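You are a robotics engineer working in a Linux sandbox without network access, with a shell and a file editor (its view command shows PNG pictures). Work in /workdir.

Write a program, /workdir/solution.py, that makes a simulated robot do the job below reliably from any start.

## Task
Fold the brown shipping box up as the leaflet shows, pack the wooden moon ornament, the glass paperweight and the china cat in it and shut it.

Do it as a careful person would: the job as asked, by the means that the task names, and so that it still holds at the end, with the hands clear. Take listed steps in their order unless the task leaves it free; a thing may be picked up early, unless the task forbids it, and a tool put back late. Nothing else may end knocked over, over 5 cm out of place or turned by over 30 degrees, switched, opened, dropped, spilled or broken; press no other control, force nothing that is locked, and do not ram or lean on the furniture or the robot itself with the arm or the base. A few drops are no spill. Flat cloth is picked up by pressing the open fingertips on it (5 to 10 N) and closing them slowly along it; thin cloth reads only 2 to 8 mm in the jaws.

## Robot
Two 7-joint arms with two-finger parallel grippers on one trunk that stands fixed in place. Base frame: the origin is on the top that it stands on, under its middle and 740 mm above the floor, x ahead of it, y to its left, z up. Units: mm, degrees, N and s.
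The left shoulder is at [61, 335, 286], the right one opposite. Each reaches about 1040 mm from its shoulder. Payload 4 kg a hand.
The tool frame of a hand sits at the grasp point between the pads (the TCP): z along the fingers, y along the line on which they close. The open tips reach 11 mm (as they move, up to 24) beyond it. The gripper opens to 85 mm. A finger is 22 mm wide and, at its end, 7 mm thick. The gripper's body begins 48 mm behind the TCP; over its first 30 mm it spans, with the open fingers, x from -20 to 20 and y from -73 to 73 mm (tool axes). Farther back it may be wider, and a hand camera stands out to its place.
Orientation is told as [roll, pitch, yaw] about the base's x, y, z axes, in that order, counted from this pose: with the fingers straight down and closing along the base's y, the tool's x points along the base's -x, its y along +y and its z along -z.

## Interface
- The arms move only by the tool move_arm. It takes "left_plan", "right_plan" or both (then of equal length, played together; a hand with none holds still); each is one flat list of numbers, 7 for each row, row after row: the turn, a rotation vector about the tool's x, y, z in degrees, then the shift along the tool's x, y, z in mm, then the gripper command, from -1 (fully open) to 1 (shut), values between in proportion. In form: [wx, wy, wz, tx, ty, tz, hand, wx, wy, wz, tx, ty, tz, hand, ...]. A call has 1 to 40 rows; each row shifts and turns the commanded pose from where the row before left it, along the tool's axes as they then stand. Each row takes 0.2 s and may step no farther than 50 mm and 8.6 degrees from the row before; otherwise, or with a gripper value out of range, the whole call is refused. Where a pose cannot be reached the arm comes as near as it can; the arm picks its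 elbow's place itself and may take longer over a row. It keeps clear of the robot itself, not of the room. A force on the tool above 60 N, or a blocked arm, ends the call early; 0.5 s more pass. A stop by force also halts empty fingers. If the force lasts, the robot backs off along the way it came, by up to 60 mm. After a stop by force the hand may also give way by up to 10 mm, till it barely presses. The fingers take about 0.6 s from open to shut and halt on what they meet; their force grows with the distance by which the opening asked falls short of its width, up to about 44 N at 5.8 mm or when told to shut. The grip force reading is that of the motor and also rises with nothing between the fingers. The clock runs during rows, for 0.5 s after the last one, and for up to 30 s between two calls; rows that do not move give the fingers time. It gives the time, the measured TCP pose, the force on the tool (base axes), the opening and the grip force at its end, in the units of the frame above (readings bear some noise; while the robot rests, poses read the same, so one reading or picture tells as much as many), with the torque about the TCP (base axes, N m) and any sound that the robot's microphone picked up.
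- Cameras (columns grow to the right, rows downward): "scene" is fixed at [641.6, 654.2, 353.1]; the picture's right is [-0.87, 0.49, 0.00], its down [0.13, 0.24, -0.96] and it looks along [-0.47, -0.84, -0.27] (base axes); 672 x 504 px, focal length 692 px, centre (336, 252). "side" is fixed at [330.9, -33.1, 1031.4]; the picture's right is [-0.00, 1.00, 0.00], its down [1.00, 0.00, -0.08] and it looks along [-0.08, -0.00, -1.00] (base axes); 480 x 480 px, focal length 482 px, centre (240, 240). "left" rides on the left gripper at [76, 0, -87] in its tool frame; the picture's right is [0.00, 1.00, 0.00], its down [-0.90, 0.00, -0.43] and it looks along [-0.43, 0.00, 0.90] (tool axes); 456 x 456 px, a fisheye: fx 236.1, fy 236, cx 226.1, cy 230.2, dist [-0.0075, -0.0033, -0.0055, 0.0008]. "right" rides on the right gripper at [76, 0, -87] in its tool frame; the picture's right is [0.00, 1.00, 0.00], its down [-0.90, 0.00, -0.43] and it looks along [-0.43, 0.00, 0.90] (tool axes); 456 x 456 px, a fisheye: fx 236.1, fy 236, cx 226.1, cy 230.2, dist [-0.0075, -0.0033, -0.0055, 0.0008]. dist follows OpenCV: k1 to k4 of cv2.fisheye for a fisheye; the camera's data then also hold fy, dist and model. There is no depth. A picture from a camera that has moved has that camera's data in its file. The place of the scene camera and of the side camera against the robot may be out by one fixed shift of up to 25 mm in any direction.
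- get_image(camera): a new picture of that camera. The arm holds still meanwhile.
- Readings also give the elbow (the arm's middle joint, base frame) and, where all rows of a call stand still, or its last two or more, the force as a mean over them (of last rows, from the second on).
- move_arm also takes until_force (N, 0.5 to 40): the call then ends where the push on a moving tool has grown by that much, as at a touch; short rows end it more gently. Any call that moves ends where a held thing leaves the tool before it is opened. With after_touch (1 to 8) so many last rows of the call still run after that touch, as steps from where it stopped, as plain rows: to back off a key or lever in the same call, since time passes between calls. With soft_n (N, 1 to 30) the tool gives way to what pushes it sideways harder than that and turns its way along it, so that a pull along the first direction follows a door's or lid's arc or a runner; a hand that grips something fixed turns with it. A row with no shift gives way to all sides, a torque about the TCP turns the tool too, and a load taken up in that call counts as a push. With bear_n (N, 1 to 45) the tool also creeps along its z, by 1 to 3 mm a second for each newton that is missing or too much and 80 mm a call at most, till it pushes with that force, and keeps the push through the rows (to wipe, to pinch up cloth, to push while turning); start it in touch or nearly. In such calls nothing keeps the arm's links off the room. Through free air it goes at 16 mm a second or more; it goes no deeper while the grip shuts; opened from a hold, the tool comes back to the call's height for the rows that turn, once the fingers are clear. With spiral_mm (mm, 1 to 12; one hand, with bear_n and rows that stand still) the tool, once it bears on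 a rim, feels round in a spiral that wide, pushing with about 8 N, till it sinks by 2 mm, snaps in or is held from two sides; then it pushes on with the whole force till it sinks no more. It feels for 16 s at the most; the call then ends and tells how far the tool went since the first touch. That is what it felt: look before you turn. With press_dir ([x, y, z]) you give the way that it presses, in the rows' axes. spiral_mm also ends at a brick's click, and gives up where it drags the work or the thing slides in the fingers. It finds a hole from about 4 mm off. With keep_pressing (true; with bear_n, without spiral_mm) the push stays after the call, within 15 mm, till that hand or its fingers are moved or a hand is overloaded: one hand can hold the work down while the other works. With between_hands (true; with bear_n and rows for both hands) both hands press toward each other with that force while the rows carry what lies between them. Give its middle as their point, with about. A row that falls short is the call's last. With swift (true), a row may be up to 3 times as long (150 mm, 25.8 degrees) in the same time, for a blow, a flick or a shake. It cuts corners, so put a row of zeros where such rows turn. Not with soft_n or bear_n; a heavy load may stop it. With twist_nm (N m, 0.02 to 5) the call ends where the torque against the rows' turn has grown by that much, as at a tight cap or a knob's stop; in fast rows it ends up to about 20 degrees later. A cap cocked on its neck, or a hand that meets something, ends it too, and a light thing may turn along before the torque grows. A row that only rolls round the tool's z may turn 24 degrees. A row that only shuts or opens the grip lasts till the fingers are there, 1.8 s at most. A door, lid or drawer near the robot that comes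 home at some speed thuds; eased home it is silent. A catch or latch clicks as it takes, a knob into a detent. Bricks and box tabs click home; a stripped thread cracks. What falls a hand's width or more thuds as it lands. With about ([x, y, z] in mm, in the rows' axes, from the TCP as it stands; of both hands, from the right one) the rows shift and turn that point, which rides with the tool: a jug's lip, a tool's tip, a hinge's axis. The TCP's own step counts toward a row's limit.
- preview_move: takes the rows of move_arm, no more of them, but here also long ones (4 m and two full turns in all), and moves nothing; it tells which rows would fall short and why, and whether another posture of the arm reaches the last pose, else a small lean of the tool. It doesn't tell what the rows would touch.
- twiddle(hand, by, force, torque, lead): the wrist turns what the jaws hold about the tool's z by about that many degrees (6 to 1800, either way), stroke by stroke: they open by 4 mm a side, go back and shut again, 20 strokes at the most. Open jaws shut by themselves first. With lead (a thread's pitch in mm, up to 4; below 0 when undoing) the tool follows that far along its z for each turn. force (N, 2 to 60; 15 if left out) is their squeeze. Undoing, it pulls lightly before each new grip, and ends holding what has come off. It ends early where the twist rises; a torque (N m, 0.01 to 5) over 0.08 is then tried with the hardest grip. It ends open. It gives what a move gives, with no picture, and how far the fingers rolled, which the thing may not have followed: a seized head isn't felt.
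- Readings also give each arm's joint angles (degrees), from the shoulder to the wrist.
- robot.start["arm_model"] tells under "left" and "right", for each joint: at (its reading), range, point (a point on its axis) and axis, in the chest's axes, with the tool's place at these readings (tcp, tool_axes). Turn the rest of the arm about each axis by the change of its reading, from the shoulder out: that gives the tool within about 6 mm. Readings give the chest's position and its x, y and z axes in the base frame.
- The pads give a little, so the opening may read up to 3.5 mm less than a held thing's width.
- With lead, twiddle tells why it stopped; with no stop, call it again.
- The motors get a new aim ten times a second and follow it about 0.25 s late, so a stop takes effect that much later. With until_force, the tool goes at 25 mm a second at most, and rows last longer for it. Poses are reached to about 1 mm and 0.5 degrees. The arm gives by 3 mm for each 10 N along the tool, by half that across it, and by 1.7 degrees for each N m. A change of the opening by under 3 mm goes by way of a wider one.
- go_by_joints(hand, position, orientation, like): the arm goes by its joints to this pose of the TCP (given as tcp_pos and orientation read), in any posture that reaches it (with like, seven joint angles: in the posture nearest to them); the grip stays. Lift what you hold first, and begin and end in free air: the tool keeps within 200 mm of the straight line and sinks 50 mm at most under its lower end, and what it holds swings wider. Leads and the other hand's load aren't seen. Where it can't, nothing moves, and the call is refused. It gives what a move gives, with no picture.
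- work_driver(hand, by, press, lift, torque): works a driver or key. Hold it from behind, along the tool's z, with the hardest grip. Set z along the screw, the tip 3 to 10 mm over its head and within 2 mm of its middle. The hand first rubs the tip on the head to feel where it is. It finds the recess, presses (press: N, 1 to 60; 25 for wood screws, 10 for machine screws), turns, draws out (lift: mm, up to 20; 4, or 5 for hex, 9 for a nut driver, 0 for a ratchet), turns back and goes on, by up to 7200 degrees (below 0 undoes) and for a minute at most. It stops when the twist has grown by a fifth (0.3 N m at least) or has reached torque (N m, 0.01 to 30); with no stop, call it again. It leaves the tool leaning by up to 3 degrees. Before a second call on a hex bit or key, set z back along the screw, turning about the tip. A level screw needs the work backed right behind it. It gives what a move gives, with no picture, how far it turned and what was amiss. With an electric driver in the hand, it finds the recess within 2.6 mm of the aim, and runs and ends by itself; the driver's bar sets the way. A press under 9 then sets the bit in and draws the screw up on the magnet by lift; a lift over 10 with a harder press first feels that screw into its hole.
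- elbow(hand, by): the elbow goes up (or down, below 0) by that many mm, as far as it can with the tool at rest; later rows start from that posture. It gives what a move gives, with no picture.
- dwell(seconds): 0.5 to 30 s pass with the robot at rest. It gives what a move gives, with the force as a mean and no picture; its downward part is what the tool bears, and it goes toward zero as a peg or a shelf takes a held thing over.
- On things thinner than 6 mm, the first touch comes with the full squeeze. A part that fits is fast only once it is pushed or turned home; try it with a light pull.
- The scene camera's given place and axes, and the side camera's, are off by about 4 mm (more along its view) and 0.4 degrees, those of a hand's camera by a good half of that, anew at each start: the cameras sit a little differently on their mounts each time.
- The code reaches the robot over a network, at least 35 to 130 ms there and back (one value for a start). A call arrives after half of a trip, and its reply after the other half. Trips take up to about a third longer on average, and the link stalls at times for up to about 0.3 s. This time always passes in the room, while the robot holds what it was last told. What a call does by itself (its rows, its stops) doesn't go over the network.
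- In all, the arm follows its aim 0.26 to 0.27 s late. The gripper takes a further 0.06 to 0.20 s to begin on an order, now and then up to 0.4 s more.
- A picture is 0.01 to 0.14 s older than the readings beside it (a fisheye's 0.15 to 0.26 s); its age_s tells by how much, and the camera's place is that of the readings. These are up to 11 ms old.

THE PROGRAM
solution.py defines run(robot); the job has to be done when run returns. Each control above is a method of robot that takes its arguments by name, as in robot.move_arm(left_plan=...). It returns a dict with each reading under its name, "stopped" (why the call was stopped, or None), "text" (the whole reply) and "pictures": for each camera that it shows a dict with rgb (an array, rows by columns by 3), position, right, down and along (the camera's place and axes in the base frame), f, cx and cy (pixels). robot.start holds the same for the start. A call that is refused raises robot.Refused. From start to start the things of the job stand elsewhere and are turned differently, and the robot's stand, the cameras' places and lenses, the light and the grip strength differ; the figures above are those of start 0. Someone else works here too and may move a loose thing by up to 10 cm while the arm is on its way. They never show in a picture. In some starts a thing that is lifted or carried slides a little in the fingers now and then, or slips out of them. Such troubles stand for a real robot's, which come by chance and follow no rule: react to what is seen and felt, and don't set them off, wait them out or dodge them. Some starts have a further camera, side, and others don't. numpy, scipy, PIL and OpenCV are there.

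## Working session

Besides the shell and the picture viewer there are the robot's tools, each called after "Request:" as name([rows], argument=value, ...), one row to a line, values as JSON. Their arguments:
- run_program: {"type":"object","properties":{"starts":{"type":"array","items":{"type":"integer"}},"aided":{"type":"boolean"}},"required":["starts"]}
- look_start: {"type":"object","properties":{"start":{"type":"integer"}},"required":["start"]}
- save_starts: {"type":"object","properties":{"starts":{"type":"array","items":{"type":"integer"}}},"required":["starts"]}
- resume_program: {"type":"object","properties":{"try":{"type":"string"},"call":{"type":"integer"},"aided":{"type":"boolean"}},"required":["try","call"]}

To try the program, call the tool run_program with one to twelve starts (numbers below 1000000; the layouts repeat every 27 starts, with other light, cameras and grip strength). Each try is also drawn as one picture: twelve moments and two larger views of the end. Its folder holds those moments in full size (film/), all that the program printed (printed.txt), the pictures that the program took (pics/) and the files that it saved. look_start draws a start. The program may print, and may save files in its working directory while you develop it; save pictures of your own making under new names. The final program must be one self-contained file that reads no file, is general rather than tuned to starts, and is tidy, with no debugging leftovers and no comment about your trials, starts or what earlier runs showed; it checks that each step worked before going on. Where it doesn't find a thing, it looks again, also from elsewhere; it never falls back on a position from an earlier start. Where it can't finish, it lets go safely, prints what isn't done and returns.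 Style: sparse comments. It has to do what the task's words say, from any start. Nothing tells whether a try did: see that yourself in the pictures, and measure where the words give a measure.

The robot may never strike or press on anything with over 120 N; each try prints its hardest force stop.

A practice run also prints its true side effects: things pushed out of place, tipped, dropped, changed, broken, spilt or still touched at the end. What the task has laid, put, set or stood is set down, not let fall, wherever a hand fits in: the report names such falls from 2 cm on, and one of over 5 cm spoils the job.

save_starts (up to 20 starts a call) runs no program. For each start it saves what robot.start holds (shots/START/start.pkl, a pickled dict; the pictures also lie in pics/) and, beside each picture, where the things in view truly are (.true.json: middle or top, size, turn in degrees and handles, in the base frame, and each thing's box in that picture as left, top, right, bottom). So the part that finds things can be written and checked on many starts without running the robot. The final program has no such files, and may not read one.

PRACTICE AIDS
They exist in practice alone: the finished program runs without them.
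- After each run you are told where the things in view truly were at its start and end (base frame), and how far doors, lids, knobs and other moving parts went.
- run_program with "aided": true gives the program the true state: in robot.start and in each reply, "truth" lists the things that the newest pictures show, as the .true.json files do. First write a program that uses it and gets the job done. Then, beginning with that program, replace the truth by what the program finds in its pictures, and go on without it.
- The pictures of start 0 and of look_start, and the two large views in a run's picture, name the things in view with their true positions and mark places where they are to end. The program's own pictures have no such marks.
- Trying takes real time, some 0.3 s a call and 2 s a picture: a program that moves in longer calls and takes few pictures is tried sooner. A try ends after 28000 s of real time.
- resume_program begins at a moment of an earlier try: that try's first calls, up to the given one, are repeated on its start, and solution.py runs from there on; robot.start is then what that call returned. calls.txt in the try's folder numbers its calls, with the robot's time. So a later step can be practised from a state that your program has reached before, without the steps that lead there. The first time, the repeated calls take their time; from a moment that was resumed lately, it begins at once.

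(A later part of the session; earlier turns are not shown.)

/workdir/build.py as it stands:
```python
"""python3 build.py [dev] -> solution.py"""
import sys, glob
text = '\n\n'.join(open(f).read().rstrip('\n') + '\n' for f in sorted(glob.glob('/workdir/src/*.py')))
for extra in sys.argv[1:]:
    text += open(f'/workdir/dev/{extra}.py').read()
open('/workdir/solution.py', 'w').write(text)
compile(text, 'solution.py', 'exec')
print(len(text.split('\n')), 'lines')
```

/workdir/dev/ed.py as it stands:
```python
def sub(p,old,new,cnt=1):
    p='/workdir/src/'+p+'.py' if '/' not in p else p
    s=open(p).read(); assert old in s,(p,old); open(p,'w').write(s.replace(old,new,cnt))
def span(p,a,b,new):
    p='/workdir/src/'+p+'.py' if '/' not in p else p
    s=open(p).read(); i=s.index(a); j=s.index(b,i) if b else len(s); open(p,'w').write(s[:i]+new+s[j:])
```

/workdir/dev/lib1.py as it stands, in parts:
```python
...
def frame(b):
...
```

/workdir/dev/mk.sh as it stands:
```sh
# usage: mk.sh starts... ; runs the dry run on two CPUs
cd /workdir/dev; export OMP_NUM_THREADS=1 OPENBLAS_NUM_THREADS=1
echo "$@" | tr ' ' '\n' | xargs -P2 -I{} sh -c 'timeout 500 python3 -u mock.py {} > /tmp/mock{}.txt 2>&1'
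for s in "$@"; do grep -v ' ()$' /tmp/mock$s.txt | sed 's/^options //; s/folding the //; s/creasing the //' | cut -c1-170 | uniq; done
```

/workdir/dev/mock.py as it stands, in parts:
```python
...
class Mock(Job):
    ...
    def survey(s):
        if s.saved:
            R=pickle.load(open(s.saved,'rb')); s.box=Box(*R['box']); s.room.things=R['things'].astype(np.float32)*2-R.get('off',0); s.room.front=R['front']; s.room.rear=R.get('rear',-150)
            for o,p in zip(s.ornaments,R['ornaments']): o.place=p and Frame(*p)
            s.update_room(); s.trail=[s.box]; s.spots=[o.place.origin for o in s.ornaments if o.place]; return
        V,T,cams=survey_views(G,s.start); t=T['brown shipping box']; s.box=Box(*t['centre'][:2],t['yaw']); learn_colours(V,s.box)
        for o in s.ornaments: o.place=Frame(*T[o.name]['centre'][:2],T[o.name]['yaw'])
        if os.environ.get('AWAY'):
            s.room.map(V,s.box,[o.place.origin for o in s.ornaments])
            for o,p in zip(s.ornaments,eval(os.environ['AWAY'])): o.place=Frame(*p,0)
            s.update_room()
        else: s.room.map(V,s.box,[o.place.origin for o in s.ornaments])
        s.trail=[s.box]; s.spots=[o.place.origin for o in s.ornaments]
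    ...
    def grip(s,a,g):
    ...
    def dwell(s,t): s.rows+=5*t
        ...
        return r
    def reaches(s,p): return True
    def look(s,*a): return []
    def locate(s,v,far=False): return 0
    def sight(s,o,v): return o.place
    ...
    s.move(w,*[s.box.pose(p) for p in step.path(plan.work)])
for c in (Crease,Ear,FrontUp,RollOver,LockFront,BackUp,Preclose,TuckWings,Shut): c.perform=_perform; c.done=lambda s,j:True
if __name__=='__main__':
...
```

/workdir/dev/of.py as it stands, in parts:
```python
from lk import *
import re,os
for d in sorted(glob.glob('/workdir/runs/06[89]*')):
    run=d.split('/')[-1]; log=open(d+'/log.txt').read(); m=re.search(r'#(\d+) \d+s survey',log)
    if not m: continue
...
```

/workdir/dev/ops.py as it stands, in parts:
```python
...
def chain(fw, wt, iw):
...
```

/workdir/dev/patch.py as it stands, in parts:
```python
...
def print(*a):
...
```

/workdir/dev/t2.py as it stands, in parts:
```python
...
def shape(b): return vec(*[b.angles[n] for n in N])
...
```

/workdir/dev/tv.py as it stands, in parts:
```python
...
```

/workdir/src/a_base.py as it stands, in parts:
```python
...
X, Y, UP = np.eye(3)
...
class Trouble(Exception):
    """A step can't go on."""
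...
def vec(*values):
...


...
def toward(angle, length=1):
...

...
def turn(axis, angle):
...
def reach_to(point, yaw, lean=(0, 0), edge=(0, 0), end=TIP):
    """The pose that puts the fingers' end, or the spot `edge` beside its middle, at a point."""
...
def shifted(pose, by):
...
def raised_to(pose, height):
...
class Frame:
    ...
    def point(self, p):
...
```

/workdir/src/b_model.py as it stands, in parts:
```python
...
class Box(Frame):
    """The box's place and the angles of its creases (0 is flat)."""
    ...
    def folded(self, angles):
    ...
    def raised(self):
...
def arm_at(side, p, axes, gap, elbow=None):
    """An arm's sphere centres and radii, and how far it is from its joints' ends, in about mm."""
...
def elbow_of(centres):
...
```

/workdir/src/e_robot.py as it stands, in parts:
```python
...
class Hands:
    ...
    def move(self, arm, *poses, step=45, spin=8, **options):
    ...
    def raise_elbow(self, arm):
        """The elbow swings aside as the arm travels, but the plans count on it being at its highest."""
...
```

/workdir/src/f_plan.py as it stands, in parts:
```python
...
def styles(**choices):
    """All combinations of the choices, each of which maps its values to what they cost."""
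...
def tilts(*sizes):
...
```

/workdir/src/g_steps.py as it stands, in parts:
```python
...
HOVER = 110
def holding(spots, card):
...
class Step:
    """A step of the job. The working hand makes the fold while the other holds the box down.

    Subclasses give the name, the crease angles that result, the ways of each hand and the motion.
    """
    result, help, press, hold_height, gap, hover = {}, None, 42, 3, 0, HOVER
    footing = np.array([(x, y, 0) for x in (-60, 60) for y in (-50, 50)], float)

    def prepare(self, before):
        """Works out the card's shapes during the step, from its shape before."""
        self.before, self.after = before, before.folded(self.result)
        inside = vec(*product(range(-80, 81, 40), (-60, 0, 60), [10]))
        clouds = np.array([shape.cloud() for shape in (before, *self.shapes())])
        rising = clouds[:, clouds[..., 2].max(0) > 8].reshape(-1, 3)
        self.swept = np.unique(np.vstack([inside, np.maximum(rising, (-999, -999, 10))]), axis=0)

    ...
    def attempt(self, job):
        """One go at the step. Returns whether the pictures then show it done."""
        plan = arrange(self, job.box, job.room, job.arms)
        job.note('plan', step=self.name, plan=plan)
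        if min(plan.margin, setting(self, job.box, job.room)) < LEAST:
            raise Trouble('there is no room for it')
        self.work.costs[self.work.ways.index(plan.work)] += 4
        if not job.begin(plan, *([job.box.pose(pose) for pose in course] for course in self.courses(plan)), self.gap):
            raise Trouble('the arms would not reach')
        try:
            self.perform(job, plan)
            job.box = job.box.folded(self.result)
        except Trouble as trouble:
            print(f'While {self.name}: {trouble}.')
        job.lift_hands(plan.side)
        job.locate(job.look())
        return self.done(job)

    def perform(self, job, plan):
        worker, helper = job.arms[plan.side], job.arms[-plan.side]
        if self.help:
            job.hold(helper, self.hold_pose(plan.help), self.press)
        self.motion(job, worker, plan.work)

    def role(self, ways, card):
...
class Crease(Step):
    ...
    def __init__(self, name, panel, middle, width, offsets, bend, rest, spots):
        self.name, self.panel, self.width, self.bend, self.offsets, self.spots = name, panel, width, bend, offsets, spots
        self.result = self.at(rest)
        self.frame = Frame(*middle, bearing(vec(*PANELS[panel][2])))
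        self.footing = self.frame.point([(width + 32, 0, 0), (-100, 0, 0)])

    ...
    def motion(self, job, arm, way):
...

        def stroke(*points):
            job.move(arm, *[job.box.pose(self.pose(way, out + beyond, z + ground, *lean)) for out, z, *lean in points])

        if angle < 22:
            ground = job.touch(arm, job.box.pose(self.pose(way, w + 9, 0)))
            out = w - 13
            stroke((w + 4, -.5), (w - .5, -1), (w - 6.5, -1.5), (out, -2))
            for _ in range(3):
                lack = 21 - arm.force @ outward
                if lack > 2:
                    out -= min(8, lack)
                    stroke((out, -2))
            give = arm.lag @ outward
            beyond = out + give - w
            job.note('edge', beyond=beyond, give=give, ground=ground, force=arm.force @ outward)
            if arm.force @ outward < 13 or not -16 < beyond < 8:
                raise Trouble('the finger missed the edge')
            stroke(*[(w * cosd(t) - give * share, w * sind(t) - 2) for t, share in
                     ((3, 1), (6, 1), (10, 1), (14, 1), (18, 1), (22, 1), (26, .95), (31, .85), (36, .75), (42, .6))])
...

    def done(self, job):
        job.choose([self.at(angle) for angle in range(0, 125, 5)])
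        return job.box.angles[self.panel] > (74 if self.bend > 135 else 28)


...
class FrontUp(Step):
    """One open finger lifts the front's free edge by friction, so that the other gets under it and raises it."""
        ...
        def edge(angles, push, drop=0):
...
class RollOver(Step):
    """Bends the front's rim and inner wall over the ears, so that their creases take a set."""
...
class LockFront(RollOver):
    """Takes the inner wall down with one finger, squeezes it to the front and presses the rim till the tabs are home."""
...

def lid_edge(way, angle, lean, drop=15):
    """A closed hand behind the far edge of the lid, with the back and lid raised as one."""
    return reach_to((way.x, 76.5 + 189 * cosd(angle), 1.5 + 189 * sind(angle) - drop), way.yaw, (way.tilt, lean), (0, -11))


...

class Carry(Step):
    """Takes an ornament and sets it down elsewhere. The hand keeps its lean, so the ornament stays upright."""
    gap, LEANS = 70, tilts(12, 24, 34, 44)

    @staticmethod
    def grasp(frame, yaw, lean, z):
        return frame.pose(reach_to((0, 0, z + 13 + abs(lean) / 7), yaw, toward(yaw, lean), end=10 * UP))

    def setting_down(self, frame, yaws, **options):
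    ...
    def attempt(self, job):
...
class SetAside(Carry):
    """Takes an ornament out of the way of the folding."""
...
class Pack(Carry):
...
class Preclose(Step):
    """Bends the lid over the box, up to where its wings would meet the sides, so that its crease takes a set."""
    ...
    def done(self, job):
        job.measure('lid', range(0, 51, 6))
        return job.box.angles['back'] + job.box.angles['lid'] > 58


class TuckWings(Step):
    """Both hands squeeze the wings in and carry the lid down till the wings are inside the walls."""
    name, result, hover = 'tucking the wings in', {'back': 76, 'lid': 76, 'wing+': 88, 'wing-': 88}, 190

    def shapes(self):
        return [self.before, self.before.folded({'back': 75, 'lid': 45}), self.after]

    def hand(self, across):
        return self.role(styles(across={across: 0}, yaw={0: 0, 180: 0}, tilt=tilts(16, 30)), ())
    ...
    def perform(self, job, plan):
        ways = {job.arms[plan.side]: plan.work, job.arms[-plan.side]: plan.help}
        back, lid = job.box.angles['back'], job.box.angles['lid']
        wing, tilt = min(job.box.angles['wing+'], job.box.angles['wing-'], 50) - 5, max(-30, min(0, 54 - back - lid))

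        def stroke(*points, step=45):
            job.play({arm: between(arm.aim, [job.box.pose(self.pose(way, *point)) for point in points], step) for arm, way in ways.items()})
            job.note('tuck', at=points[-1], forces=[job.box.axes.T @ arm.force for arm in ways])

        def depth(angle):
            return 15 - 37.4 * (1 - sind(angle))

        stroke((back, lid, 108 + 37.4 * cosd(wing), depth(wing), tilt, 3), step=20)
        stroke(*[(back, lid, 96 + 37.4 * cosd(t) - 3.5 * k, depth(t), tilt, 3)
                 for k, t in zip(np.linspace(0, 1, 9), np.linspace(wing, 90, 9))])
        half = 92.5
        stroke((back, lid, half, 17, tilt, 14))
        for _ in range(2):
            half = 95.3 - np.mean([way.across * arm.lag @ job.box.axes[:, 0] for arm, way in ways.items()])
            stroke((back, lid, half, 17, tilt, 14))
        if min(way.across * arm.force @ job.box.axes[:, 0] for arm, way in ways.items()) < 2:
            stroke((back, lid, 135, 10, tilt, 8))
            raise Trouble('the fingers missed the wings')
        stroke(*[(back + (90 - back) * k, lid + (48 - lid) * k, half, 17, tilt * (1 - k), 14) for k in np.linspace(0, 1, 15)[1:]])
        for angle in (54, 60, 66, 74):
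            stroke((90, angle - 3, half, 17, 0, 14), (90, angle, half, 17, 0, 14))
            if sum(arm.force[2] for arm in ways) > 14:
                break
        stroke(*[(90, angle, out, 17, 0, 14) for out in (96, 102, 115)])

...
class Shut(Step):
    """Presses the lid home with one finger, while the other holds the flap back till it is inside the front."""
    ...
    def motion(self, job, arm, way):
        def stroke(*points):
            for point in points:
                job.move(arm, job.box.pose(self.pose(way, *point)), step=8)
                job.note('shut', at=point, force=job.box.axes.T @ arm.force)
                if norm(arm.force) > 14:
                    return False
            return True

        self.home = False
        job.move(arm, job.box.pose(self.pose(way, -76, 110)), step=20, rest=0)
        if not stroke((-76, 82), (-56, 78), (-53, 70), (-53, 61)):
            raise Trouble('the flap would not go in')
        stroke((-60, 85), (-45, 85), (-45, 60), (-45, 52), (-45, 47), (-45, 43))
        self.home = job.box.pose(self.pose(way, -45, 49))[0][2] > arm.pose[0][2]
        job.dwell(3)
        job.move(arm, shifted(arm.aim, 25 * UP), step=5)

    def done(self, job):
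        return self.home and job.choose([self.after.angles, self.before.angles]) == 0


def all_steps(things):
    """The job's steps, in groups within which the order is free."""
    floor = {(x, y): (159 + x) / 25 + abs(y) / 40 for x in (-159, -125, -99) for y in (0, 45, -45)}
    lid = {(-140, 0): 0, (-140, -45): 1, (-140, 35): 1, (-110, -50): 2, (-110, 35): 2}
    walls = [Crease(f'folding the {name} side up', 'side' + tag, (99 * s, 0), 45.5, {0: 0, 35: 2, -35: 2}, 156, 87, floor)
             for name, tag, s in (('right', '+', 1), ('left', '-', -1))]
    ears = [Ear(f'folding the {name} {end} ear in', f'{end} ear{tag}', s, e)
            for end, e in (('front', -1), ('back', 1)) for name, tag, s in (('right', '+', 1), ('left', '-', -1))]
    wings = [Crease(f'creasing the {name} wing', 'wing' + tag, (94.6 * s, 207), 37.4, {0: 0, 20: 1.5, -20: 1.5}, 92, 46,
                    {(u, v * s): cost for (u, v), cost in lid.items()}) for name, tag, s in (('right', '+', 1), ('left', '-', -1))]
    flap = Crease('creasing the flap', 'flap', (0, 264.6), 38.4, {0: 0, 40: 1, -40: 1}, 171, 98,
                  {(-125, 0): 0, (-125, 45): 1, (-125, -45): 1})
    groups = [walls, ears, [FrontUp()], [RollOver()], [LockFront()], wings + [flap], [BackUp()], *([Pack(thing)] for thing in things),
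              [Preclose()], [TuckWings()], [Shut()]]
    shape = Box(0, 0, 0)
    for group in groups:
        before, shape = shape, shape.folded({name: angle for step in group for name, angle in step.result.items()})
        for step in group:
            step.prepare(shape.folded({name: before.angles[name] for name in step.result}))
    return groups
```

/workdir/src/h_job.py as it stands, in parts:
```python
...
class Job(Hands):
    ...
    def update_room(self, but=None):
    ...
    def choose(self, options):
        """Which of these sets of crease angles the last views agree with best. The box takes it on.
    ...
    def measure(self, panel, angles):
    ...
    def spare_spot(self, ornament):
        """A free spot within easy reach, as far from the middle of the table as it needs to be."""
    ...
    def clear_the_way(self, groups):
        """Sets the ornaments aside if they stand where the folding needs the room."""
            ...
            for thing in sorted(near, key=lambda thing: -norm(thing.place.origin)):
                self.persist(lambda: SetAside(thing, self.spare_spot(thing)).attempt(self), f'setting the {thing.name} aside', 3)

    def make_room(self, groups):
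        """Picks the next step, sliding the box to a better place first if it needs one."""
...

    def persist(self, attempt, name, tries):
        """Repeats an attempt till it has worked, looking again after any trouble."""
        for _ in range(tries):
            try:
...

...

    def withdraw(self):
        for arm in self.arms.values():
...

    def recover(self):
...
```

```bash
cd /workdir/dev; cat > e.py <<'E'
from ed import *
sub('a_base', "import re\n", "import re\nfrom collections import Counter\n")
sub('g_steps', """    result, help, press, hold_height, gap, hover = {}, None, 42, 3, 0, HOVER
""", """    result, help, press, hold_height, gap, hover = {}, None, 42, 3, 0, HOVER
    former, finished = None, False
""")
sub('g_steps', """        try:
            self.perform(job, plan)
            job.box = job.box.folded(self.result)
""", """        self.finished = False
        try:
            self.perform(job, plan)
            job.box, self.finished = job.box.folded(self.result), True
""")
sub('g_steps', """    def perform(self, job, plan):
        worker, helper""", """    def set_back(self, job):
        \"\"\"After a failure, whether the step that this one builds on has come undone.\"\"\"
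        return self.former and not self.former.done(job)

    def perform(self, job, plan):
        worker, helper""")
sub('g_steps', "self.footing = self.frame.point([(width + 32, 0, 0), (-100, 0, 0)])",
    "self.footing = self.frame.point([(-100, 0, 0), *((width + 28, along, 0) for along in offsets)])")
span('g_steps', "def lid_edge(way", "class Carry(Step):", '''class LiftLid(Step):
    """Lifts the lid by its flap till the back's crease takes a set, so that a finger can get under its edge."""
    name, result, press, gap = 'lifting the lid', {'back': 8}, 25, 30

    def shapes(self):
        return [self.before.folded({'back': angle}) for angle in (0, 18, 36)]

    @cached_property
    def work(self):
        return self.role(styles(x={0: 0, 35: 1, -35: 1}, yaw={0: 0, 180: 0}, tilt=tilts(14, 28)), ())

    @cached_property
    def help(self):
        return holding({(0, -20): 0, (-35, -20): .5, (35, -20): .5}, np.vstack([shape.raised() for shape in self.shapes()]))

    @staticmethod
    def pose(way, angle):
        p, axes = reach_to((way.x, 261, 20), way.yaw, (way.tilt, -8), end=14 * UP)
        hinge = vec(way.x, 76.5, 1.5)
        return hinge + turn(X, angle) @ (p - hinge) * (1 + angle / 1500), turn(X, .9 * angle) @ axes

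    def path(self, way):
        return [self.pose(way, 0), self.pose(way, 36), self.pose(way, 16)]

    def motion(self, job, arm, way):
        def stroke(angles):
            job.move(arm, *[job.box.pose(self.pose(way, angle)) for angle in angles])

        start = job.box.pose(self.pose(way, min(job.box.angles['back'], 12) / 2))
        job.move(arm, raised_to(start, 70), start, step=15, rest=0)
        job.grip(arm, 0)
        if 1 < arm.gap < 7:
            stroke(range(4, 37, 4))
            job.dwell(3)
            stroke(range(32, 15, -4))
        held = 1 < arm.gap < 7
        job.grip(arm, self.gap)
        job.move(arm, shifted(arm.aim, -55 * arm.aim[1][:, 2]))
        if not held:
            raise Trouble('the fingers missed the flap')

    def done(self, job):
        return self.finished


def lid_edge(way, angle, lean, length=189, drop=15):
    """A closed hand behind the far edge of the lid, with the back and lid raised as one."""
    y, z = vec(76.5, 1.5 - drop) + toward(angle, length)
    return reach_to((way.x, y, max(z, 4 + abs(way.tilt) / 12)), way.yaw, (way.tilt, lean), (0, -11))


class BackUp(LiftLid):
    """Pushes the back up from behind. The hand leans outward, so that the lid's edge rides up the fingers."""
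    name, result, gap = 'raising the back', {'back': 41}, 0

    def shapes(self):
        return [self.before.folded({'back': angle}) for angle in (8, 30, 60, 90)]

    @cached_property
    def work(self):
        return self.role(styles(x={0: 0, 35: 1, -35: 1}, yaw={90: 0, -90: 4}, tilt=tilts(14, 28), lean={16: 0, 7: 5}), ())

    @staticmethod
    def pose(way, angle):
        return lid_edge(way, angle, max(way.lean, (angle - 40) / 3.4), 187 - way.lean / 2.3, 19)

    def path(self, way):
        return [shifted(self.pose(way, 5), 24 * Y), self.pose(way, 50), self.pose(way, 94)]

    def motion(self, job, arm, way):
        def stroke(*poses):
            job.move(arm, *[job.box.pose(pose) for pose in poses], step=30)

        stroke(self.path(way)[0], *[self.pose(way, t) for t in (5, 7, 10, 13, 17, 23, 30, 40, 50, 60, 70, 80, 88, 94)])
        job.dwell(5)
        stroke(*[self.pose(way, t) for t in (80, 70, 60, 50, 40, 32)], shifted(self.pose(way, 32), vec(0, 25, 70)))

    def done(self, job):
        return job.measure('back', range(0, 71, 5)) > 28

    def set_back(self, job):
        return job.box.angles['back'] < 20


''')
sub('g_steps', """        job.measure('lid', range(0, 51, 6))
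""", """        job.choose([{}, *({'back': back, 'lid': lid} for back in (35, 48) for lid in range(0, 51, 7))])
""")
sub('g_steps', "half = 92.5\n", "half = 91\n")
sub('g_steps', "half = 95.3 - np.mean", "half = 93.5 - np.mean")
sub('g_steps', """    def done(self, job):
        return job.choose([self.after.angles, self.before.angles]) == 0
""", """    def done(self, job):
        return job.choose([self.result, *AJAR]) == 0 and self.finished
""")
sub('g_steps', "class TuckWings(Step):", """AJAR = [{'back': back, 'lid': lid, 'wing+': 52, 'wing-': 52} for back, lid in ((46, 26), (48, 45), (62, 45))]


class TuckWings(Step):""")
sub('g_steps', """        self.home = False
""", "")
sub('g_steps', """        self.home = job.box.pose(self.pose(way, -45, 49))[0][2] > arm.pose[0][2]
""", """        if arm.pose[0][2] > job.box.pose(self.pose(way, -45, 49))[0][2]:
            raise Trouble('the lid would not go down')
""")
sub('g_steps', "return self.home and job.choose([self.after.angles, self.before.angles]) == 0", "return job.choose([self.after.angles, self.before.angles, *AJAR]) == 0 and self.finished")
span('g_steps', "    groups = [walls, ears,", "    shape = Box(0, 0, 0)", '''    groups = [walls, ears, *chain(FrontUp(), RollOver(), LockFront()), wings + [flap], *chain(LiftLid(), BackUp()),
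              *([Pack(thing)] for thing in things), *chain(Preclose(), TuckWings(), Shut())]
''')
sub('g_steps', "def all_steps(things):", '''def chain(*steps):
    for former, step in zip(steps, steps[1:]):
        step.former = former
    return [[step] for step in steps]


def all_steps(things):''')
span('h_job', "    def persist(self", "    def withdraw(self):", '''    def worked(self, action):
        """Whether an action worked. After any trouble the robot looks again."""
        try:
            return action()
        except Trouble as trouble:
            print(f'Looking again, as {trouble}.')
            self.recover()
            return False

    def advance(self, groups):
        """One go at one of the next steps, which is taken off the list if it has worked."""
        step = self.make_room(groups)
        done = self.worked(lambda: step.attempt(self))
        if done:
            groups[0].remove(step)
            groups[:] = filter(None, groups)
        elif step.set_back(self):
            groups.insert(0, [step.former])
        return done

    def work_through(self, groups):
        self.clear_the_way(groups)
        failures = Counter()
        while groups:
            step = groups[0][0]
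            failures[step] += not self.worked(lambda: self.advance(groups))
            if failures[step] == 6:
                raise Trouble('repeated tries failed')

''')
sub('h_job', """                self.persist(lambda: SetAside(thing, self.spare_spot(thing)).attempt(self), f'setting the {thing.name} aside', 3)
""", """                for _ in range(3):
                    if self.worked(lambda: SetAside(thing, self.spare_spot(thing)).attempt(self)):
                        break
""")
sub('/workdir/dev/mock.py', "LockFront,BackUp,", "LockFront,LiftLid,BackUp,")
sub('/workdir/dev/mock.py', "    def reaches(s,p): return True\n", "    def reaches(s,p): return True\n    def raise_elbow(s,a): pass\n")
E
python3 e.py; grep -n "Preclose\|def done" ../src/g_steps.py | head -30; sh mk.sh 59 73
```

```text
160:    def done(self, job):
222:    def done(self, job):
291:    def done(self, job):
337:    def done(self, job):
389:    def done(self, job):
437:    def done(self, job):
473:    def done(self, job):
590:    def done(self, job):
610:    def done(self, job):
616:class Preclose(Step):
653:    def done(self, job):
719:    def done(self, job):
756:    def done(self, job):
779:              *([Pack(thing)] for thing in things), *chain(Preclose(), TuckWings(), Shut())]
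== 59 5
Looking again, as there is no free way for the hands.
While looking again: there is no free way for the hands.
Looking again, as there is no free way for the hands.
While looking again: there is no free way for the hands.
Looking again, as there is no free way for the hands.
While looking again: there is no free way for the hands.
Looking again, as there is no free way for the hands.
While looking again: there is no free way for the hands.
Looking again, as there is no free way for the hands.
While looking again: there is no free way for the hands.
Looking again, as there is no free way for the hands.
While looking again: there is no free way for the hands.
Stopped, as repeated tries failed. Not done: right side up, folding the left side up, folding the right front ear in, folding the left front ear in, folding the right bac
The hands could not be drawn back, as there is no free way for the hands.
right side up 0 40 (((240,160,181),0))
Traceback (most recent call last):
  File "/workdir/dev/mock.py", line 70, in <module>
    print('margins',j.margins); print('worst',[round(v) for v in j.worst.values()],'rows',j.rows,'cpu',round(time.time()-t0))
                    ^^^^^^^^^
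AttributeError: 'Mock' object has no attribute 'margins'
== 73 19
Looking again, as there is no free way for the hands.
While looking again: there is no free way for the hands.
Looking again, as there is no free way for the hands.
While looking again: there is no free way for the hands.
Looking again, as there is no free way for the hands.
While looking again: there is no free way for the hands.
Looking again, as there is no free way for the hands.
While looking again: there is no free way for the hands.
Looking again, as there is no free way for the hands.
While looking again: there is no free way for the hands.
Looking again, as there is no free way for the hands.
While looking again: there is no free way for the hands.
Stopped, as repeated tries failed. Not done: right side up, folding the left side up, folding the right front ear in, folding the left front ear in, folding the right bac
The hands could not be drawn back, as there is no free way for the hands.
right side up 0 40 (((50,110,167),0))
Traceback (most recent call last):
  File "/workdir/dev/mock.py", line 70, in <module>
    print('margins',j.margins); print('worst',[round(v) for v in j.worst.values()],'rows',j.rows,'cpu',round(time.time()-t0))
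                    ^^^^^^^^^
AttributeError: 'Mock' object has no attribute 'margins'
```

```bash
cd /workdir/dev; cat > e.py <<'E'
from ed import *
sub('/workdir/dev/mock.py', "            s.update_room(); s.trail=[s.box]", """            for a in s.arms.values(): a.aim=a.pose=reach_to((300,110*a.side,330),-170*a.side); a.elbow=elbow_of(arm_at(a.side,*a.pose,0)[0])
            s.update_room(); s.trail=[s.box]""")
E
python3 e.py; sh mk.sh 59 73
```

```text
== 59 5
The box is folded, packed and shut.
right side up 0 40 (((240,160,181),0)) > (240,160,181) m20
right front ear in 0 40 (((370,100,130),0)) > (370,100,130) m20
margins [20, 20, 20, 20, 20, 20, 20, 20, 20, 20, 20, 20, 20, 20, 20, 18, 20, 20, 17, 20]
worst [27, 27, 7, 20, 20, 18, 20, 27, 20, 25, 12, 21, 14, 23, 20, 0, -1, 0, 22, 16, 22] rows 1794 cpu 92
== 73 19
The box is folded, packed and shut.
right side up 0 40 (((50,110,167),0)) > (50,110,167) m20
right side up 0 40 (((220,105,140),0)) > (220,105,140) m19
right front ear in 0 40 (((330,150,122),0)) > (330,150,122) m20
flap 0 19 (((430,160,102),0)) > (430,160,102) m20
tucking the wings in 0 40 (((340,180,50),0)) > (340,180,50) m20
margins [20, 20, 20, 19, 16, 16, 19, 18, 20, 20, 20, 20, 20, 18, 15, 19, 19, 20, 20, 20]
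worst [29, 5, 20, 21, 19, 16, 16, 23, 18, 23, 21, 24, 24, 20, 18, -1, 0, 0, 25, 20, 27] rows 2084 cpu 112
```

```bash
cd /workdir; python3 build.py patch
```

```text
2402 lines
```

Request:
run_program(starts=[59,73,62,77,58,60], aided=true)

```text
start 59: the program ran to its end; ended at 1135 s after 650 calls; force stops 0; side effects: none; picture: runs/073_start59/film.png
truly, at the start (base frame, mm): brown shipping box middle [116.0, -145.0, 2.0], turned -179.0 degrees; wooden moon ornament middle [244.0, -515.0, 14.0], turned -164.0 degrees; brown shipping box inside top [116.0, -147.0, 3.0], turned -179.0 degrees; glass paperweight middle [32.0, -686.0, 16.0], turned -61.0 degrees; china cat middle [43.0, -596.0, 14.0], turned -55.0 degrees; brown shipping box left front ear middle [236.0, -41.0, 2.0], turned to -0.0 degrees (shut 90.0, open 0.0); brown shipping box left side middle [238.0, -143.0, 2.0], turned to 0.0 degrees (shut 90.0, open 0.0); leaflet middle [461.0, -280.0, 133.0], turned -102.0 degrees; brown shipping box left back ear middle [239.0, -242.0, 2.0], turned to 0.0 degrees (shut 90.0, open 0.0); brown shipping box front wall middle [115.0, -46.0, 2.0], turned to -0.0 degrees (shut 90.0, open 0.0); brown shipping box wall top middle [114.0, -20.0, 2.0], turned to -0.0 degrees (shut 90.0, open 0.0); brown shipping box inner wall middle [114.0, 6.0, 2.0], turned to 0.0 degrees (shut 90.0, open 0.0); wide tower middle [195.0, -820.0, 47.0], turned -90.0 degrees; tall tower middle [275.0, -895.0, 39.0], turned -90.0 degrees; leaflet middle [474.0, -960.0, 133.0], turned -90.0 degrees; brown shipping box back wall middle [117.0, -244.0, 2.0], turned to -0.0 degrees (shut 90.0, open 0.0)
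truly, at the end (base frame, mm): brown shipping box middle [360.0, 88.0, 2.0], turned 128.0 degrees; wooden moon ornament middle [406.0, 58.0, 17.0], turned 38.0 degrees; brown shipping box inside top [359.0, 87.0, 3.0], turned 128.0 degrees; glass paperweight middle [340.0, 144.0, 19.0], turned -98.0 degrees; china cat middle [334.0, 71.0, 17.0], turned 120.0 degrees; leaflet middle [461.0, -280.0, 133.0], turned -102.0 degrees; brown shipping box wall top middle [418.0, 133.0, 47.0], turned to 86.4 degrees (shut 90.0, open 0.0); brown shipping box lid middle [356.0, 85.0, 44.0], turned to 91.8 degrees (shut 90.0, open 0.0); brown shipping box right lid wing middle [300.0, 161.0, 27.0], turned to 87.6 degrees (shut 90.0, open 0.0); brown shipping box right side middle [299.0, 166.0, 24.0], turned to 89.7 degrees (shut 90.0, open 0.0); brown shipping box right front ear middle [375.0, 188.0, 24.0], turned to 89.6 degrees (shut 90.0, open 0.0); brown shipping box inner wall middle [415.0, 130.0, 25.0], turned to 92.6 degrees (shut 90.0, open 0.0); brown shipping box lid flap middle [410.0, 127.0, 23.0], turned to 96.6 degrees (shut 90.0, open 0.0); brown shipping box front wall middle [421.0, 135.0, 24.0], turned to 89.4 degrees (shut 90.0, open 0.0); brown shipping box right back ear middle [257.0, 101.0, 24.0], turned to 89.8 degrees (shut 90.0, open 0.0); brown shipping box back wall middle [299.0, 41.0, 24.0], turned to 90.4 degrees (shut 90.0, open 0.0)
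truly, parts that move: brown shipping box left front ear turns from 90 (shut) to 0 (open) degrees: -0 at the start, -52.4 to 146.2 on the way, 89.6 at the end; brown shipping box left side turns from 90 (shut) to 0 (open) degrees: 0 at the start, 0 to 152.7 on the way, 89.3 at the end; brown shipping box left back ear turns from 90 (shut) to 0 (open) degrees: 0 at the start, -52.3 to 147.3 on the way, 89.5 at the end; brown shipping box front wall turns from 90 (shut) to 0 (open) degrees: -0 at the start, -0.1 to 91 on the way, 89.4 at the end; brown shipping box wall top turns from 90 (shut) to 0 (open) degrees: -0 at the start, -0.1 to 91.5 on the way, 86.4 at the end; brown shipping box inner wall turns from 90 (shut) to 0 (open) degrees: 0 at the start, 0 to 109.8 on the way, 92.6 at the end; brown shipping box back wall turns from 90 (shut) to 0 (open) degrees: -0 at the start, -0.3 to 90.6 on the way, 90.4 at the end; brown shipping box left lid wing turns from 90 (shut) to 0 (open) degrees: 0 at the start, 0 to 98.3 on the way, 87.5 at the end
While packing the glass paperweight: stopped in row 8 (right hand): the held thing left the tool; the commanded pose is now the measured one.
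The box is folded, packed and shut.

start 73: the program ran to its end; ended at 1010 s after 651 calls; force stops 2, the hardest at 60 N; side effects: none; picture: runs/073_start73/film.png
truly, at the start (base frame, mm): brown shipping box middle [107.0, -170.0, 2.0], turned 167.0 degrees; wooden moon ornament middle [119.0, -602.0, 14.0], turned 57.0 degrees; brown shipping box inside top [107.0, -172.0, 3.0], turned 167.0 degrees; glass paperweight middle [28.0, -689.0, 16.0], turned -34.0 degrees; china cat middle [231.0, -551.0, 14.0], turned -31.0 degrees; leaflet middle [403.0, -212.0, 133.0], turned -93.0 degrees; brown shipping box left front ear middle [248.0, -97.0, 2.0], turned to -0.0 degrees (shut 90.0, open 0.0); brown shipping box left side middle [226.0, -196.0, 2.0], turned to 0.0 degrees (shut 90.0, open 0.0)
truly, at the end (base frame, mm): brown shipping box middle [344.0, 168.0, 2.0], turned 97.0 degrees; wooden moon ornament middle [119.0, -602.0, 14.0], turned 57.0 degrees; brown shipping box inside top [342.0, 168.0, 3.0], turned 97.0 degrees; glass paperweight middle [28.0, -689.0, 16.0], turned -34.0 degrees; china cat middle [231.0, -551.0, 14.0], turned -31.0 degrees; leaflet middle [403.0, -212.0, 133.0], turned -93.0 degrees; brown shipping box right back ear middle [262.0, 236.0, 28.0], turned to 90.3 degrees (shut 90.0, open 0.0); brown shipping box inner wall middle [453.0, 183.0, 36.0], turned to 10.2 degrees (shut 90.0, open 0.0); brown shipping box left back ear middle [281.0, 82.0, 27.0], turned to 89.4 degrees (shut 90.0, open 0.0); brown shipping box right front ear middle [407.0, 252.0, 28.0], turned to 89.5 degrees (shut 90.0, open 0.0); brown shipping box right side middle [331.0, 270.0, 24.0], turned to 81.0 degrees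 (shut 90.0, open 0.0); brown shipping box left front ear middle [428.0, 105.0, 28.0], turned to 85.7 degrees (shut 90.0, open 0.0); brown shipping box left side middle [357.0, 67.0, 24.0], turned to 81.5 degrees (shut 90.0, open 0.0); brown shipping box back wall middle [246.0, 156.0, 2.0], turned to 0.1 degrees (shut 90.0, open 0.0); brown shipping box front wall middle [442.0, 181.0, 6.0], turned to 10.4 degrees (shut 90.0, open 0.0); brown shipping box wall top middle [463.0, 184.0, 13.0], turned to 93.6 degrees (shut 90.0, open 0.0)
truly, parts that move: brown shipping box left front ear turns from 90 (shut) to 0 (open) degrees: -0 at the start, -50 to 149.7 on the way, 85.7 at the end; brown shipping box left side turns from 90 (shut) to 0 (open) degrees: 0 at the start, 0 to 152 on the way, 81.5 at the end; brown shipping box left back ear turns from 90 (shut) to 0 (open) degrees: 0 at the start, -50 to 156.6 on the way, 89.4 at the end; brown shipping box left lid wing turns from 90 (shut) to 0 (open) degrees: 0 at the start, 0 to 0.1 on the way, 0.1 at the end; brown shipping box front wall turns from 90 (shut) to 0 (open) degrees: -0 at the start, -0.1 to 35.1 on the way, 10.4 at the end; brown shipping box wall top turns from 90 (shut) to 0 (open) degrees: -0 at the start, -0.2 to 156.8 on the way, 93.6 at the end; brown shipping box inner wall turns from 90 (shut) to 0 (open) degrees: 0 at the start, 0 to 23.3 on the way, 10.2 at the end; brown shipping box back wall turns from 90 (shut) to 0 (open) degrees: -0 at the start, -0.3 to 0.4 on the way, 0.1 at the end
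While folding the left side up: stopped in row 3 (left hand): the force on the tool passed its limit at 60 N (the readings are from after the stop); the commanded pose is now the measured one.
While folding the right side up: stopped in row 3 (left hand): the force on the tool passed its limit at 60 N (the readings are from after the stop); the commanded pose is now the measured one.
Looking again, as stopped in row 13 (left hand): the arm was blocked (upper arm on something outside); the commanded pose is now the measured one.
While locking the front: the hand felt nothing where it should have.
While locking the front: the hand felt nothing where it should have.
While locking the front: the hand felt nothing where it should have.
While locking the front: the hand felt nothing where it should have.
While locking the front: the hand felt nothing where it should have.
Stopped, as repeated tries failed. Not done: locking the front, creasing the right wing, creasing the left wing, creasing the flap, lifting the lid, raising the back, packing the wooden moon ornament, packing the glass paperweight, packing the china cat, creasing the lid, tucking the wings in, shutting the lid.

start 62: the program ran to its end; ended at 1421 s after 835 calls; force stops 0; side effects: none; picture: runs/073_start62/film.png
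truly, at the start (base frame, mm): brown shipping box middle [30.0, 165.0, 2.0], turned 175.0 degrees; wooden moon ornament middle [168.0, -156.0, 14.0], turned -3.0 degrees; brown shipping box inside top [30.0, 163.0, 3.0], turned 175.0 degrees; glass paperweight middle [27.0, -187.0, 16.0], turned 34.0 degrees; china cat middle [242.0, -130.0, 14.0], turned -100.0 degrees; leaflet middle [376.0, 149.0, 133.0], turned -100.0 degrees; brown shipping box left front ear middle [160.0, 255.0, 2.0], turned to -0.0 degrees (shut 90.0, open 0.0); leaflet middle [424.0, -610.0, 133.0], turned -90.0 degrees; brown shipping box left side middle [151.0, 154.0, 2.0], turned to 0.0 degrees (shut 90.0, open 0.0)
truly, at the end (base frame, mm): brown shipping box middle [271.0, -175.0, 2.0], turned 152.0 degrees; wooden moon ornament middle [327.0, -186.0, 17.0], turned 61.0 degrees; brown shipping box inside top [270.0, -176.0, 3.0], turned 152.0 degrees; glass paperweight middle [227.0, -132.0, 19.0], turned 113.0 degrees; china cat middle [259.0, -200.0, 17.0], turned -45.0 degrees; leaflet middle [376.0, 150.0, 133.0], turned -100.0 degrees; brown shipping box wall top middle [306.0, -110.0, 47.0], turned to 86.5 degrees (shut 90.0, open 0.0); brown shipping box lid middle [269.0, -179.0, 43.0], turned to 92.6 degrees (shut 90.0, open 0.0); brown shipping box left lid wing middle [353.0, -222.0, 26.0], turned to 87.6 degrees (shut 90.0, open 0.0); brown shipping box left front ear middle [368.0, -144.0, 24.0], turned to 89.6 degrees (shut 90.0, open 0.0); brown shipping box left side middle [358.0, -222.0, 24.0], turned to 89.6 degrees (shut 90.0, open 0.0); brown shipping box inner wall middle [304.0, -113.0, 25.0], turned to 92.6 degrees (shut 90.0, open 0.0); brown shipping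 box front wall middle [307.0, -107.0, 24.0], turned to 89.4 degrees (shut 90.0, open 0.0); brown shipping box lid flap middle [301.0, -119.0, 22.0], turned to 97.1 degrees (shut 90.0, open 0.0); brown shipping box left back ear middle [301.0, -274.0, 24.0], turned to 89.7 degrees (shut 90.0, open 0.0); brown shipping box back wall middle [235.0, -242.0, 24.0], turned to 90.2 degrees (shut 90.0, open 0.0)
truly, parts that move: brown shipping box left front ear turns from 90 (shut) to 0 (open) degrees: -0 at the start, -45.1 to 157.6 on the way, 89.6 at the end; brown shipping box left side turns from 90 (shut) to 0 (open) degrees: 0 at the start, 0 to 150.7 on the way, 89.6 at the end; brown shipping box left back ear turns from 90 (shut) to 0 (open) degrees: 0 at the start, -45.1 to 150.2 on the way, 89.7 at the end; brown shipping box left lid wing turns from 90 (shut) to 0 (open) degrees: 0 at the start, 0 to 100.5 on the way, 87.6 at the end; brown shipping box back wall turns from 90 (shut) to 0 (open) degrees: -0 at the start, -0.9 to 90.6 on the way, 90.2 at the end; brown shipping box lid flap turns from 90 (shut) to 0 (open) degrees: 0 at the start, 0 to 172 on the way, 97.1 at the end; brown shipping box lid turns from 90 (shut) to 0 (open) degrees: 0 at the start, -1 to 92.6 on the way, 92.6 at the end; brown shipping box right lid wing turns from 90 (shut) to 0 (open) degrees: 0 at the start, 0 to 96.2 on the way, 87.6 at the end
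The box is folded, packed and shut.

start 77: the program ran to its end; ended at 1198 s after 731 calls; force stops 0; side effects: none; picture: runs/073_start77/film.png
truly, at the start (base frame, mm): brown shipping box middle [10.0, 166.0, 2.0], turned -173.0 degrees; wooden moon ornament middle [216.0, -253.0, 14.0], turned -92.0 degrees; brown shipping box inside top [10.0, 164.0, 3.0], turned -173.0 degrees; glass paperweight middle [237.0, -141.0, 16.0], turned 67.0 degrees; china cat middle [77.0, -180.0, 14.0], turned 15.0 degrees; leaflet middle [359.0, 133.0, 133.0], turned -87.0 degrees; brown shipping box left back ear middle [142.0, 82.0, 2.0], turned to 0.0 degrees (shut 90.0, open 0.0); brown shipping box left side middle [131.0, 180.0, 2.0], turned to 0.0 degrees (shut 90.0, open 0.0); brown shipping box left lid wing middle [144.0, -16.0, 2.0], turned to 0.0 degrees (shut 90.0, open 0.0); brown shipping box left front ear middle [118.0, 281.0, 2.0], turned to -0.0 degrees (shut 90.0, open 0.0); leaflet middle [424.0, -610.0, 133.0], turned -90.0 degrees
truly, at the end (base frame, mm): brown shipping box middle [183.0, -192.0, 2.0], turned 51.0 degrees; wooden moon ornament middle [268.0, 570.0, 14.0], turned -90.0 degrees; brown shipping box inside top [182.0, -191.0, 3.0], turned 51.0 degrees; glass paperweight middle [391.0, 570.0, 16.0], turned 18.0 degrees; china cat middle [180.0, 629.0, 14.0], turned 128.0 degrees; leaflet middle [359.0, 133.0, 133.0], turned -87.0 degrees; brown shipping box right front ear middle [284.0, -178.0, 27.0], turned to 95.8 degrees (shut 90.0, open 0.0); brown shipping box inner wall middle [270.0, -261.0, 37.0], turned to 9.3 degrees (shut 90.0, open 0.0); brown shipping box right side middle [247.0,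 -112.0, 24.0], turned to 82.9 degrees (shut 90.0, open 0.0); brown shipping box wall top middle [277.0, -267.0, 13.0], turned to 93.7 degrees (shut 90.0, open 0.0); brown shipping box front wall middle [261.0, -254.0, 6.0], turned to 10.4 degrees (shut 90.0, open 0.0); brown shipping box right back ear middle [173.0, -86.0, 27.0], turned to 86.9 degrees (shut 90.0, open 0.0); brown shipping box left front ear middle [192.0, -292.0, 27.0], turned to 97.6 degrees (shut 90.0, open 0.0); brown shipping box left side middle [120.0, -271.0, 24.0], turned to 84.0 degrees (shut 90.0, open 0.0); brown shipping box left back ear middle [77.0, -204.0, 26.0], turned to 85.8 degrees (shut 90.0, open 0.0); brown shipping box back wall middle [106.0, -130.0, 2.0], turned to 0.1 degrees (shut 90.0, open 0.0)
truly, parts that move: brown shipping box left back ear turns from 90 (shut) to 0 (open) degrees: 0 at the start, -57.8 to 150.6 on the way, 85.8 at the end; brown shipping box left side turns from 90 (shut) to 0 (open) degrees: 0 at the start, 0 to 154.3 on the way, 84 at the end; brown shipping box left lid wing turns from 90 (shut) to 0 (open) degrees: 0 at the start, 0 to 0.1 on the way, 0.1 at the end; brown shipping box left front ear turns from 90 (shut) to 0 (open) degrees: -0 at the start, -57.9 to 169.2 on the way, 97.6 at the end; brown shipping box lid flap turns from 90 (shut) to 0 (open) degrees: 0 at the start, 0 to 0 on the way, 0 at the end; brown shipping box lid turns from 90 (shut) to 0 (open) degrees: 0 at the start, -0.2 to 0.3 on the way, -0.1 at the end; brown shipping box right lid wing turns from 90 (shut) to 0 (open) degrees: 0 at the start, 0 to 0.1 on the way, 0.1 at the end; brown shipping box back wall turns from 90 (shut) to 0 (open) degrees: -0 at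 the start, -0.7 to 0.2 on the way, 0.1 at the end
While locking the front: the hand felt nothing where it should have.
While locking the front: the hand felt nothing where it should have.
While locking the front: the hand felt nothing where it should have.
While locking the front: the hand felt nothing where it should have.
While locking the front: the hand felt nothing where it should have.
While locking the front: the hand felt nothing where it should have.
Stopped, as repeated tries failed. Not done: locking the front, creasing the right wing, creasing the left wing, creasing the flap, lifting the lid, raising the back, packing the wooden moon ornament, packing the glass paperweight, packing the china cat, creasing the lid, tucking the wings in, shutting the lid.

start 58: the program ran to its end; ended at 906 s after 529 calls; force stops 0; side effects: none; picture: runs/073_start58/film.png
truly, at the start (base frame, mm): brown shipping box middle [154.0, 132.0, 2.0], turned -10.0 degrees; wooden moon ornament middle [91.0, 579.0, 14.0], turned 130.0 degrees; brown shipping box inside top [155.0, 133.0, 3.0], turned -10.0 degrees; glass paperweight middle [19.0, 476.0, 16.0], turned 49.0 degrees; china cat middle [206.0, 512.0, 14.0], turned -51.0 degrees; brown shipping box right front ear middle [257.0, 11.0, 2.0], turned to -0.0 degrees (shut 90.0, open 0.0); brown shipping box right side middle [274.0, 111.0, 2.0], turned to 0.0 degrees (shut 90.0, open 0.0); brown shipping box right back ear middle [290.0, 209.0, 2.0], turned to 0.0 degrees (shut 90.0, open 0.0); brown shipping box lid flap middle [201.0, 411.0, 2.0], turned to 0.0 degrees (shut 90.0, open 0.0); brown shipping box front wall middle [138.0, 34.0, 2.0], turned to -0.0 degrees (shut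 90.0, open 0.0); brown shipping box wall top middle [133.0, 8.0, 2.0], turned to -0.0 degrees (shut 90.0, open 0.0); brown shipping box inner wall middle [129.0, -17.0, 2.0], turned to 0.0 degrees (shut 90.0, open 0.0); brown shipping box right lid wing middle [297.0, 307.0, 2.0], turned to 0.0 degrees (shut 90.0, open 0.0); small dome middle [215.0, 845.0, 26.0], turned 90.0 degrees; model tree middle [135.0, 770.0, 22.0], turned 90.0 degrees; brown shipping box back wall middle [171.0, 230.0, 2.0], turned to -0.0 degrees (shut 90.0, open 0.0)
truly, at the end (base frame, mm): brown shipping box middle [216.0, -55.0, 2.0], turned -170.0 degrees; wooden moon ornament middle [91.0, 579.0, 14.0], turned 130.0 degrees; brown shipping box inside top [216.0, -56.0, 3.0], turned -170.0 degrees; glass paperweight middle [19.0, 476.0, 16.0], turned 49.0 degrees; china cat middle [206.0, 512.0, 14.0], turned -51.0 degrees; brown shipping box left back ear middle [304.0, -116.0, 28.0], turned to 86.1 degrees (shut 90.0, open 0.0); brown shipping box left side middle [317.0, -38.0, 24.0], turned to 81.3 degrees (shut 90.0, open 0.0); brown shipping box left lid wing middle [358.0, -230.0, 2.0], turned to 0.1 degrees (shut 90.0, open 0.0); brown shipping box left front ear middle [276.0, 31.0, 28.0], turned to 88.1 degrees (shut 90.0, open 0.0); brown shipping box back wall middle [232.0, -153.0, 2.0], turned to 0.1 degrees (shut 90.0, open 0.0); brown shipping box inner wall middle [197.0, 54.0, 36.0], turned to 11.9 degrees (shut 90.0, open 0.0); brown shipping box lid middle [248.0, -245.0, 2.0], turned to -0.1 degrees (shut 90.0, open 0.0); brown shipping box right back ear middle [152.0, -139.0, 27.0], turned to 91.7 degrees (shut 90.0, open 0.0); brown shipping box wall top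 middle [196.0, 64.0, 13.0], turned to 93.3 degrees (shut 90.0, open 0.0); brown shipping box lid flap middle [263.0, -334.0, 2.0], turned to 0.1 degrees (shut 90.0, open 0.0); brown shipping box front wall middle [199.0, 43.0, 5.0], turned to 10.0 degrees (shut 90.0, open 0.0)
truly, parts that move: brown shipping box right front ear turns from 90 (shut) to 0 (open) degrees: -0 at the start, -57.5 to 151.1 on the way, 86.7 at the end; brown shipping box right side turns from 90 (shut) to 0 (open) degrees: 0 at the start, 0 to 154.2 on the way, 82.9 at the end; brown shipping box right back ear turns from 90 (shut) to 0 (open) degrees: 0 at the start, -57.4 to 160.4 on the way, 91.7 at the end; brown shipping box lid flap turns from 90 (shut) to 0 (open) degrees: 0 at the start, 0 to 0.1 on the way, 0.1 at the end; brown shipping box front wall turns from 90 (shut) to 0 (open) degrees: -0 at the start, -0.1 to 33 on the way, 10 at the end; brown shipping box wall top turns from 90 (shut) to 0 (open) degrees: -0 at the start, -0 to 157.6 on the way, 93.3 at the end; brown shipping box inner wall turns from 90 (shut) to 0 (open) degrees: 0 at the start, 0 to 25.4 on the way, 11.9 at the end; brown shipping box right lid wing turns from 90 (shut) to 0 (open) degrees: 0 at the start, 0 to 0.1 on the way, 0.1 at the end
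While locking the front: the hand felt nothing where it should have.
While locking the front: the hand felt nothing where it should have.
While locking the front: the hand felt nothing where it should have.
While locking the front: the hand felt nothing where it should have.
While locking the front: the hand felt nothing where it should have.
While locking the front: the hand felt nothing where it should have.
Stopped, as repeated tries failed. Not done: locking the front, creasing the right wing, creasing the left wing, creasing the flap, lifting the lid, raising the back, packing the wooden moon ornament, packing the glass paperweight, packing the china cat, creasing the lid, tucking the wings in, shutting the lid.

start 60: the program ran to its end; ended at 1193 s after 692 calls; force stops 0; side effects: none; picture: runs/073_start60/film.png
truly, at the start (base frame, mm): brown shipping box middle [251.0, 250.0, 2.0], turned -177.0 degrees; wooden moon ornament middle [255.0, -220.0, 14.0], turned -137.0 degrees; brown shipping box inside top [251.0, 248.0, 3.0], turned -177.0 degrees; glass paperweight middle [101.0, -130.0, 16.0], turned -104.0 degrees; china cat middle [-6.0, -211.0, 14.0], turned 166.0 degrees; leaflet middle [503.0, 151.0, 133.0], turned -94.0 degrees; brown shipping box left front ear middle [366.0, 358.0, 2.0], turned to -0.0 degrees (shut 90.0, open 0.0); brown shipping box left side middle [372.0, 256.0, 2.0], turned to 0.0 degrees (shut 90.0, open 0.0); brown shipping box lid flap middle [266.0, -33.0, 2.0], turned to 0.0 degrees (shut 90.0, open 0.0); brown shipping box left lid wing middle [373.0, 60.0, 2.0], turned to 0.0 degrees (shut 90.0, open 0.0); brown shipping box left back ear middle [377.0, 158.0, 2.0], turned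 to 0.0 degrees (shut 90.0, open 0.0); brown shipping box front wall middle [245.0, 349.0, 2.0], turned to -0.0 degrees (shut 90.0, open 0.0); brown shipping box lid middle [261.0, 57.0, 2.0], turned to 0.0 degrees (shut 90.0, open 0.0); brown shipping box wall top middle [244.0, 375.0, 2.0], turned to -0.0 degrees (shut 90.0, open 0.0); brown shipping box inner wall middle [242.0, 400.0, 2.0], turned to 0.0 degrees (shut 90.0, open 0.0); brown shipping box back wall middle [256.0, 151.0, 2.0], turned to -0.0 degrees (shut 90.0, open 0.0)
truly, at the end (base frame, mm): brown shipping box middle [266.0, 220.0, 2.0], turned 98.0 degrees; wooden moon ornament middle [293.0, 167.0, 17.0], turned -83.0 degrees; brown shipping box inside top [264.0, 220.0, 3.0], turned 98.0 degrees; glass paperweight middle [276.0, 273.0, 19.0], turned 99.0 degrees; china cat middle [238.0, 221.0, 17.0], turned 69.0 degrees; brown shipping box wall top middle [338.0, 230.0, 46.0], turned to 94.8 degrees (shut 90.0, open 0.0); leaflet middle [503.0, 151.0, 133.0], turned -94.0 degrees; brown shipping box lid middle [261.0, 219.0, 43.0], turned to 92.3 degrees (shut 90.0, open 0.0); brown shipping box left front ear middle [348.0, 161.0, 24.0], turned to 89.6 degrees (shut 90.0, open 0.0); brown shipping box left lid wing middle [276.0, 125.0, 26.0], turned to 87.6 degrees (shut 90.0, open 0.0); brown shipping box inner wall middle [335.0, 230.0, 24.0], turned to 84.2 degrees (shut 90.0, open 0.0); brown shipping box front wall middle [342.0, 231.0, 24.0], turned to 89.4 degrees (shut 90.0, open 0.0); brown shipping box left side middle [279.0, 122.0, 24.0], turned to 89.8 degrees (shut 90.0, open 0.0); brown shipping box lid flap middle [328.0, 229.0, 22.0], turned to 97.7 degrees (shut 90.0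, open 0.0); brown shipping box left back ear middle [203.0, 137.0, 24.0], turned to 90.0 degrees (shut 90.0, open 0.0); brown shipping box right front ear middle [328.0, 300.0, 24.0], turned to 89.6 degrees (shut 90.0, open 0.0)
truly, parts that move: brown shipping box left front ear turns from 90 (shut) to 0 (open) degrees: -0 at the start, -59.5 to 157.1 on the way, 89.6 at the end; brown shipping box left side turns from 90 (shut) to 0 (open) degrees: 0 at the start, 0 to 154.8 on the way, 89.8 at the end; brown shipping box lid flap turns from 90 (shut) to 0 (open) degrees: 0 at the start, 0 to 172 on the way, 97.7 at the end; brown shipping box left lid wing turns from 90 (shut) to 0 (open) degrees: 0 at the start, 0 to 96.6 on the way, 87.6 at the end; brown shipping box left back ear turns from 90 (shut) to 0 (open) degrees: 0 at the start, -59.5 to 154.5 on the way, 90 at the end; brown shipping box front wall turns from 90 (shut) to 0 (open) degrees: -0 at the start, -0.1 to 89.9 on the way, 89.4 at the end; brown shipping box lid turns from 90 (shut) to 0 (open) degrees: 0 at the start, -0.9 to 92.3 on the way, 92.3 at the end; brown shipping box wall top turns from 90 (shut) to 0 (open) degrees: -0 at the start, -0.1 to 131.4 on the way, 94.8 at the end
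While locking the front: the inner wall jammed.
The box is folded, packed and shut.
```

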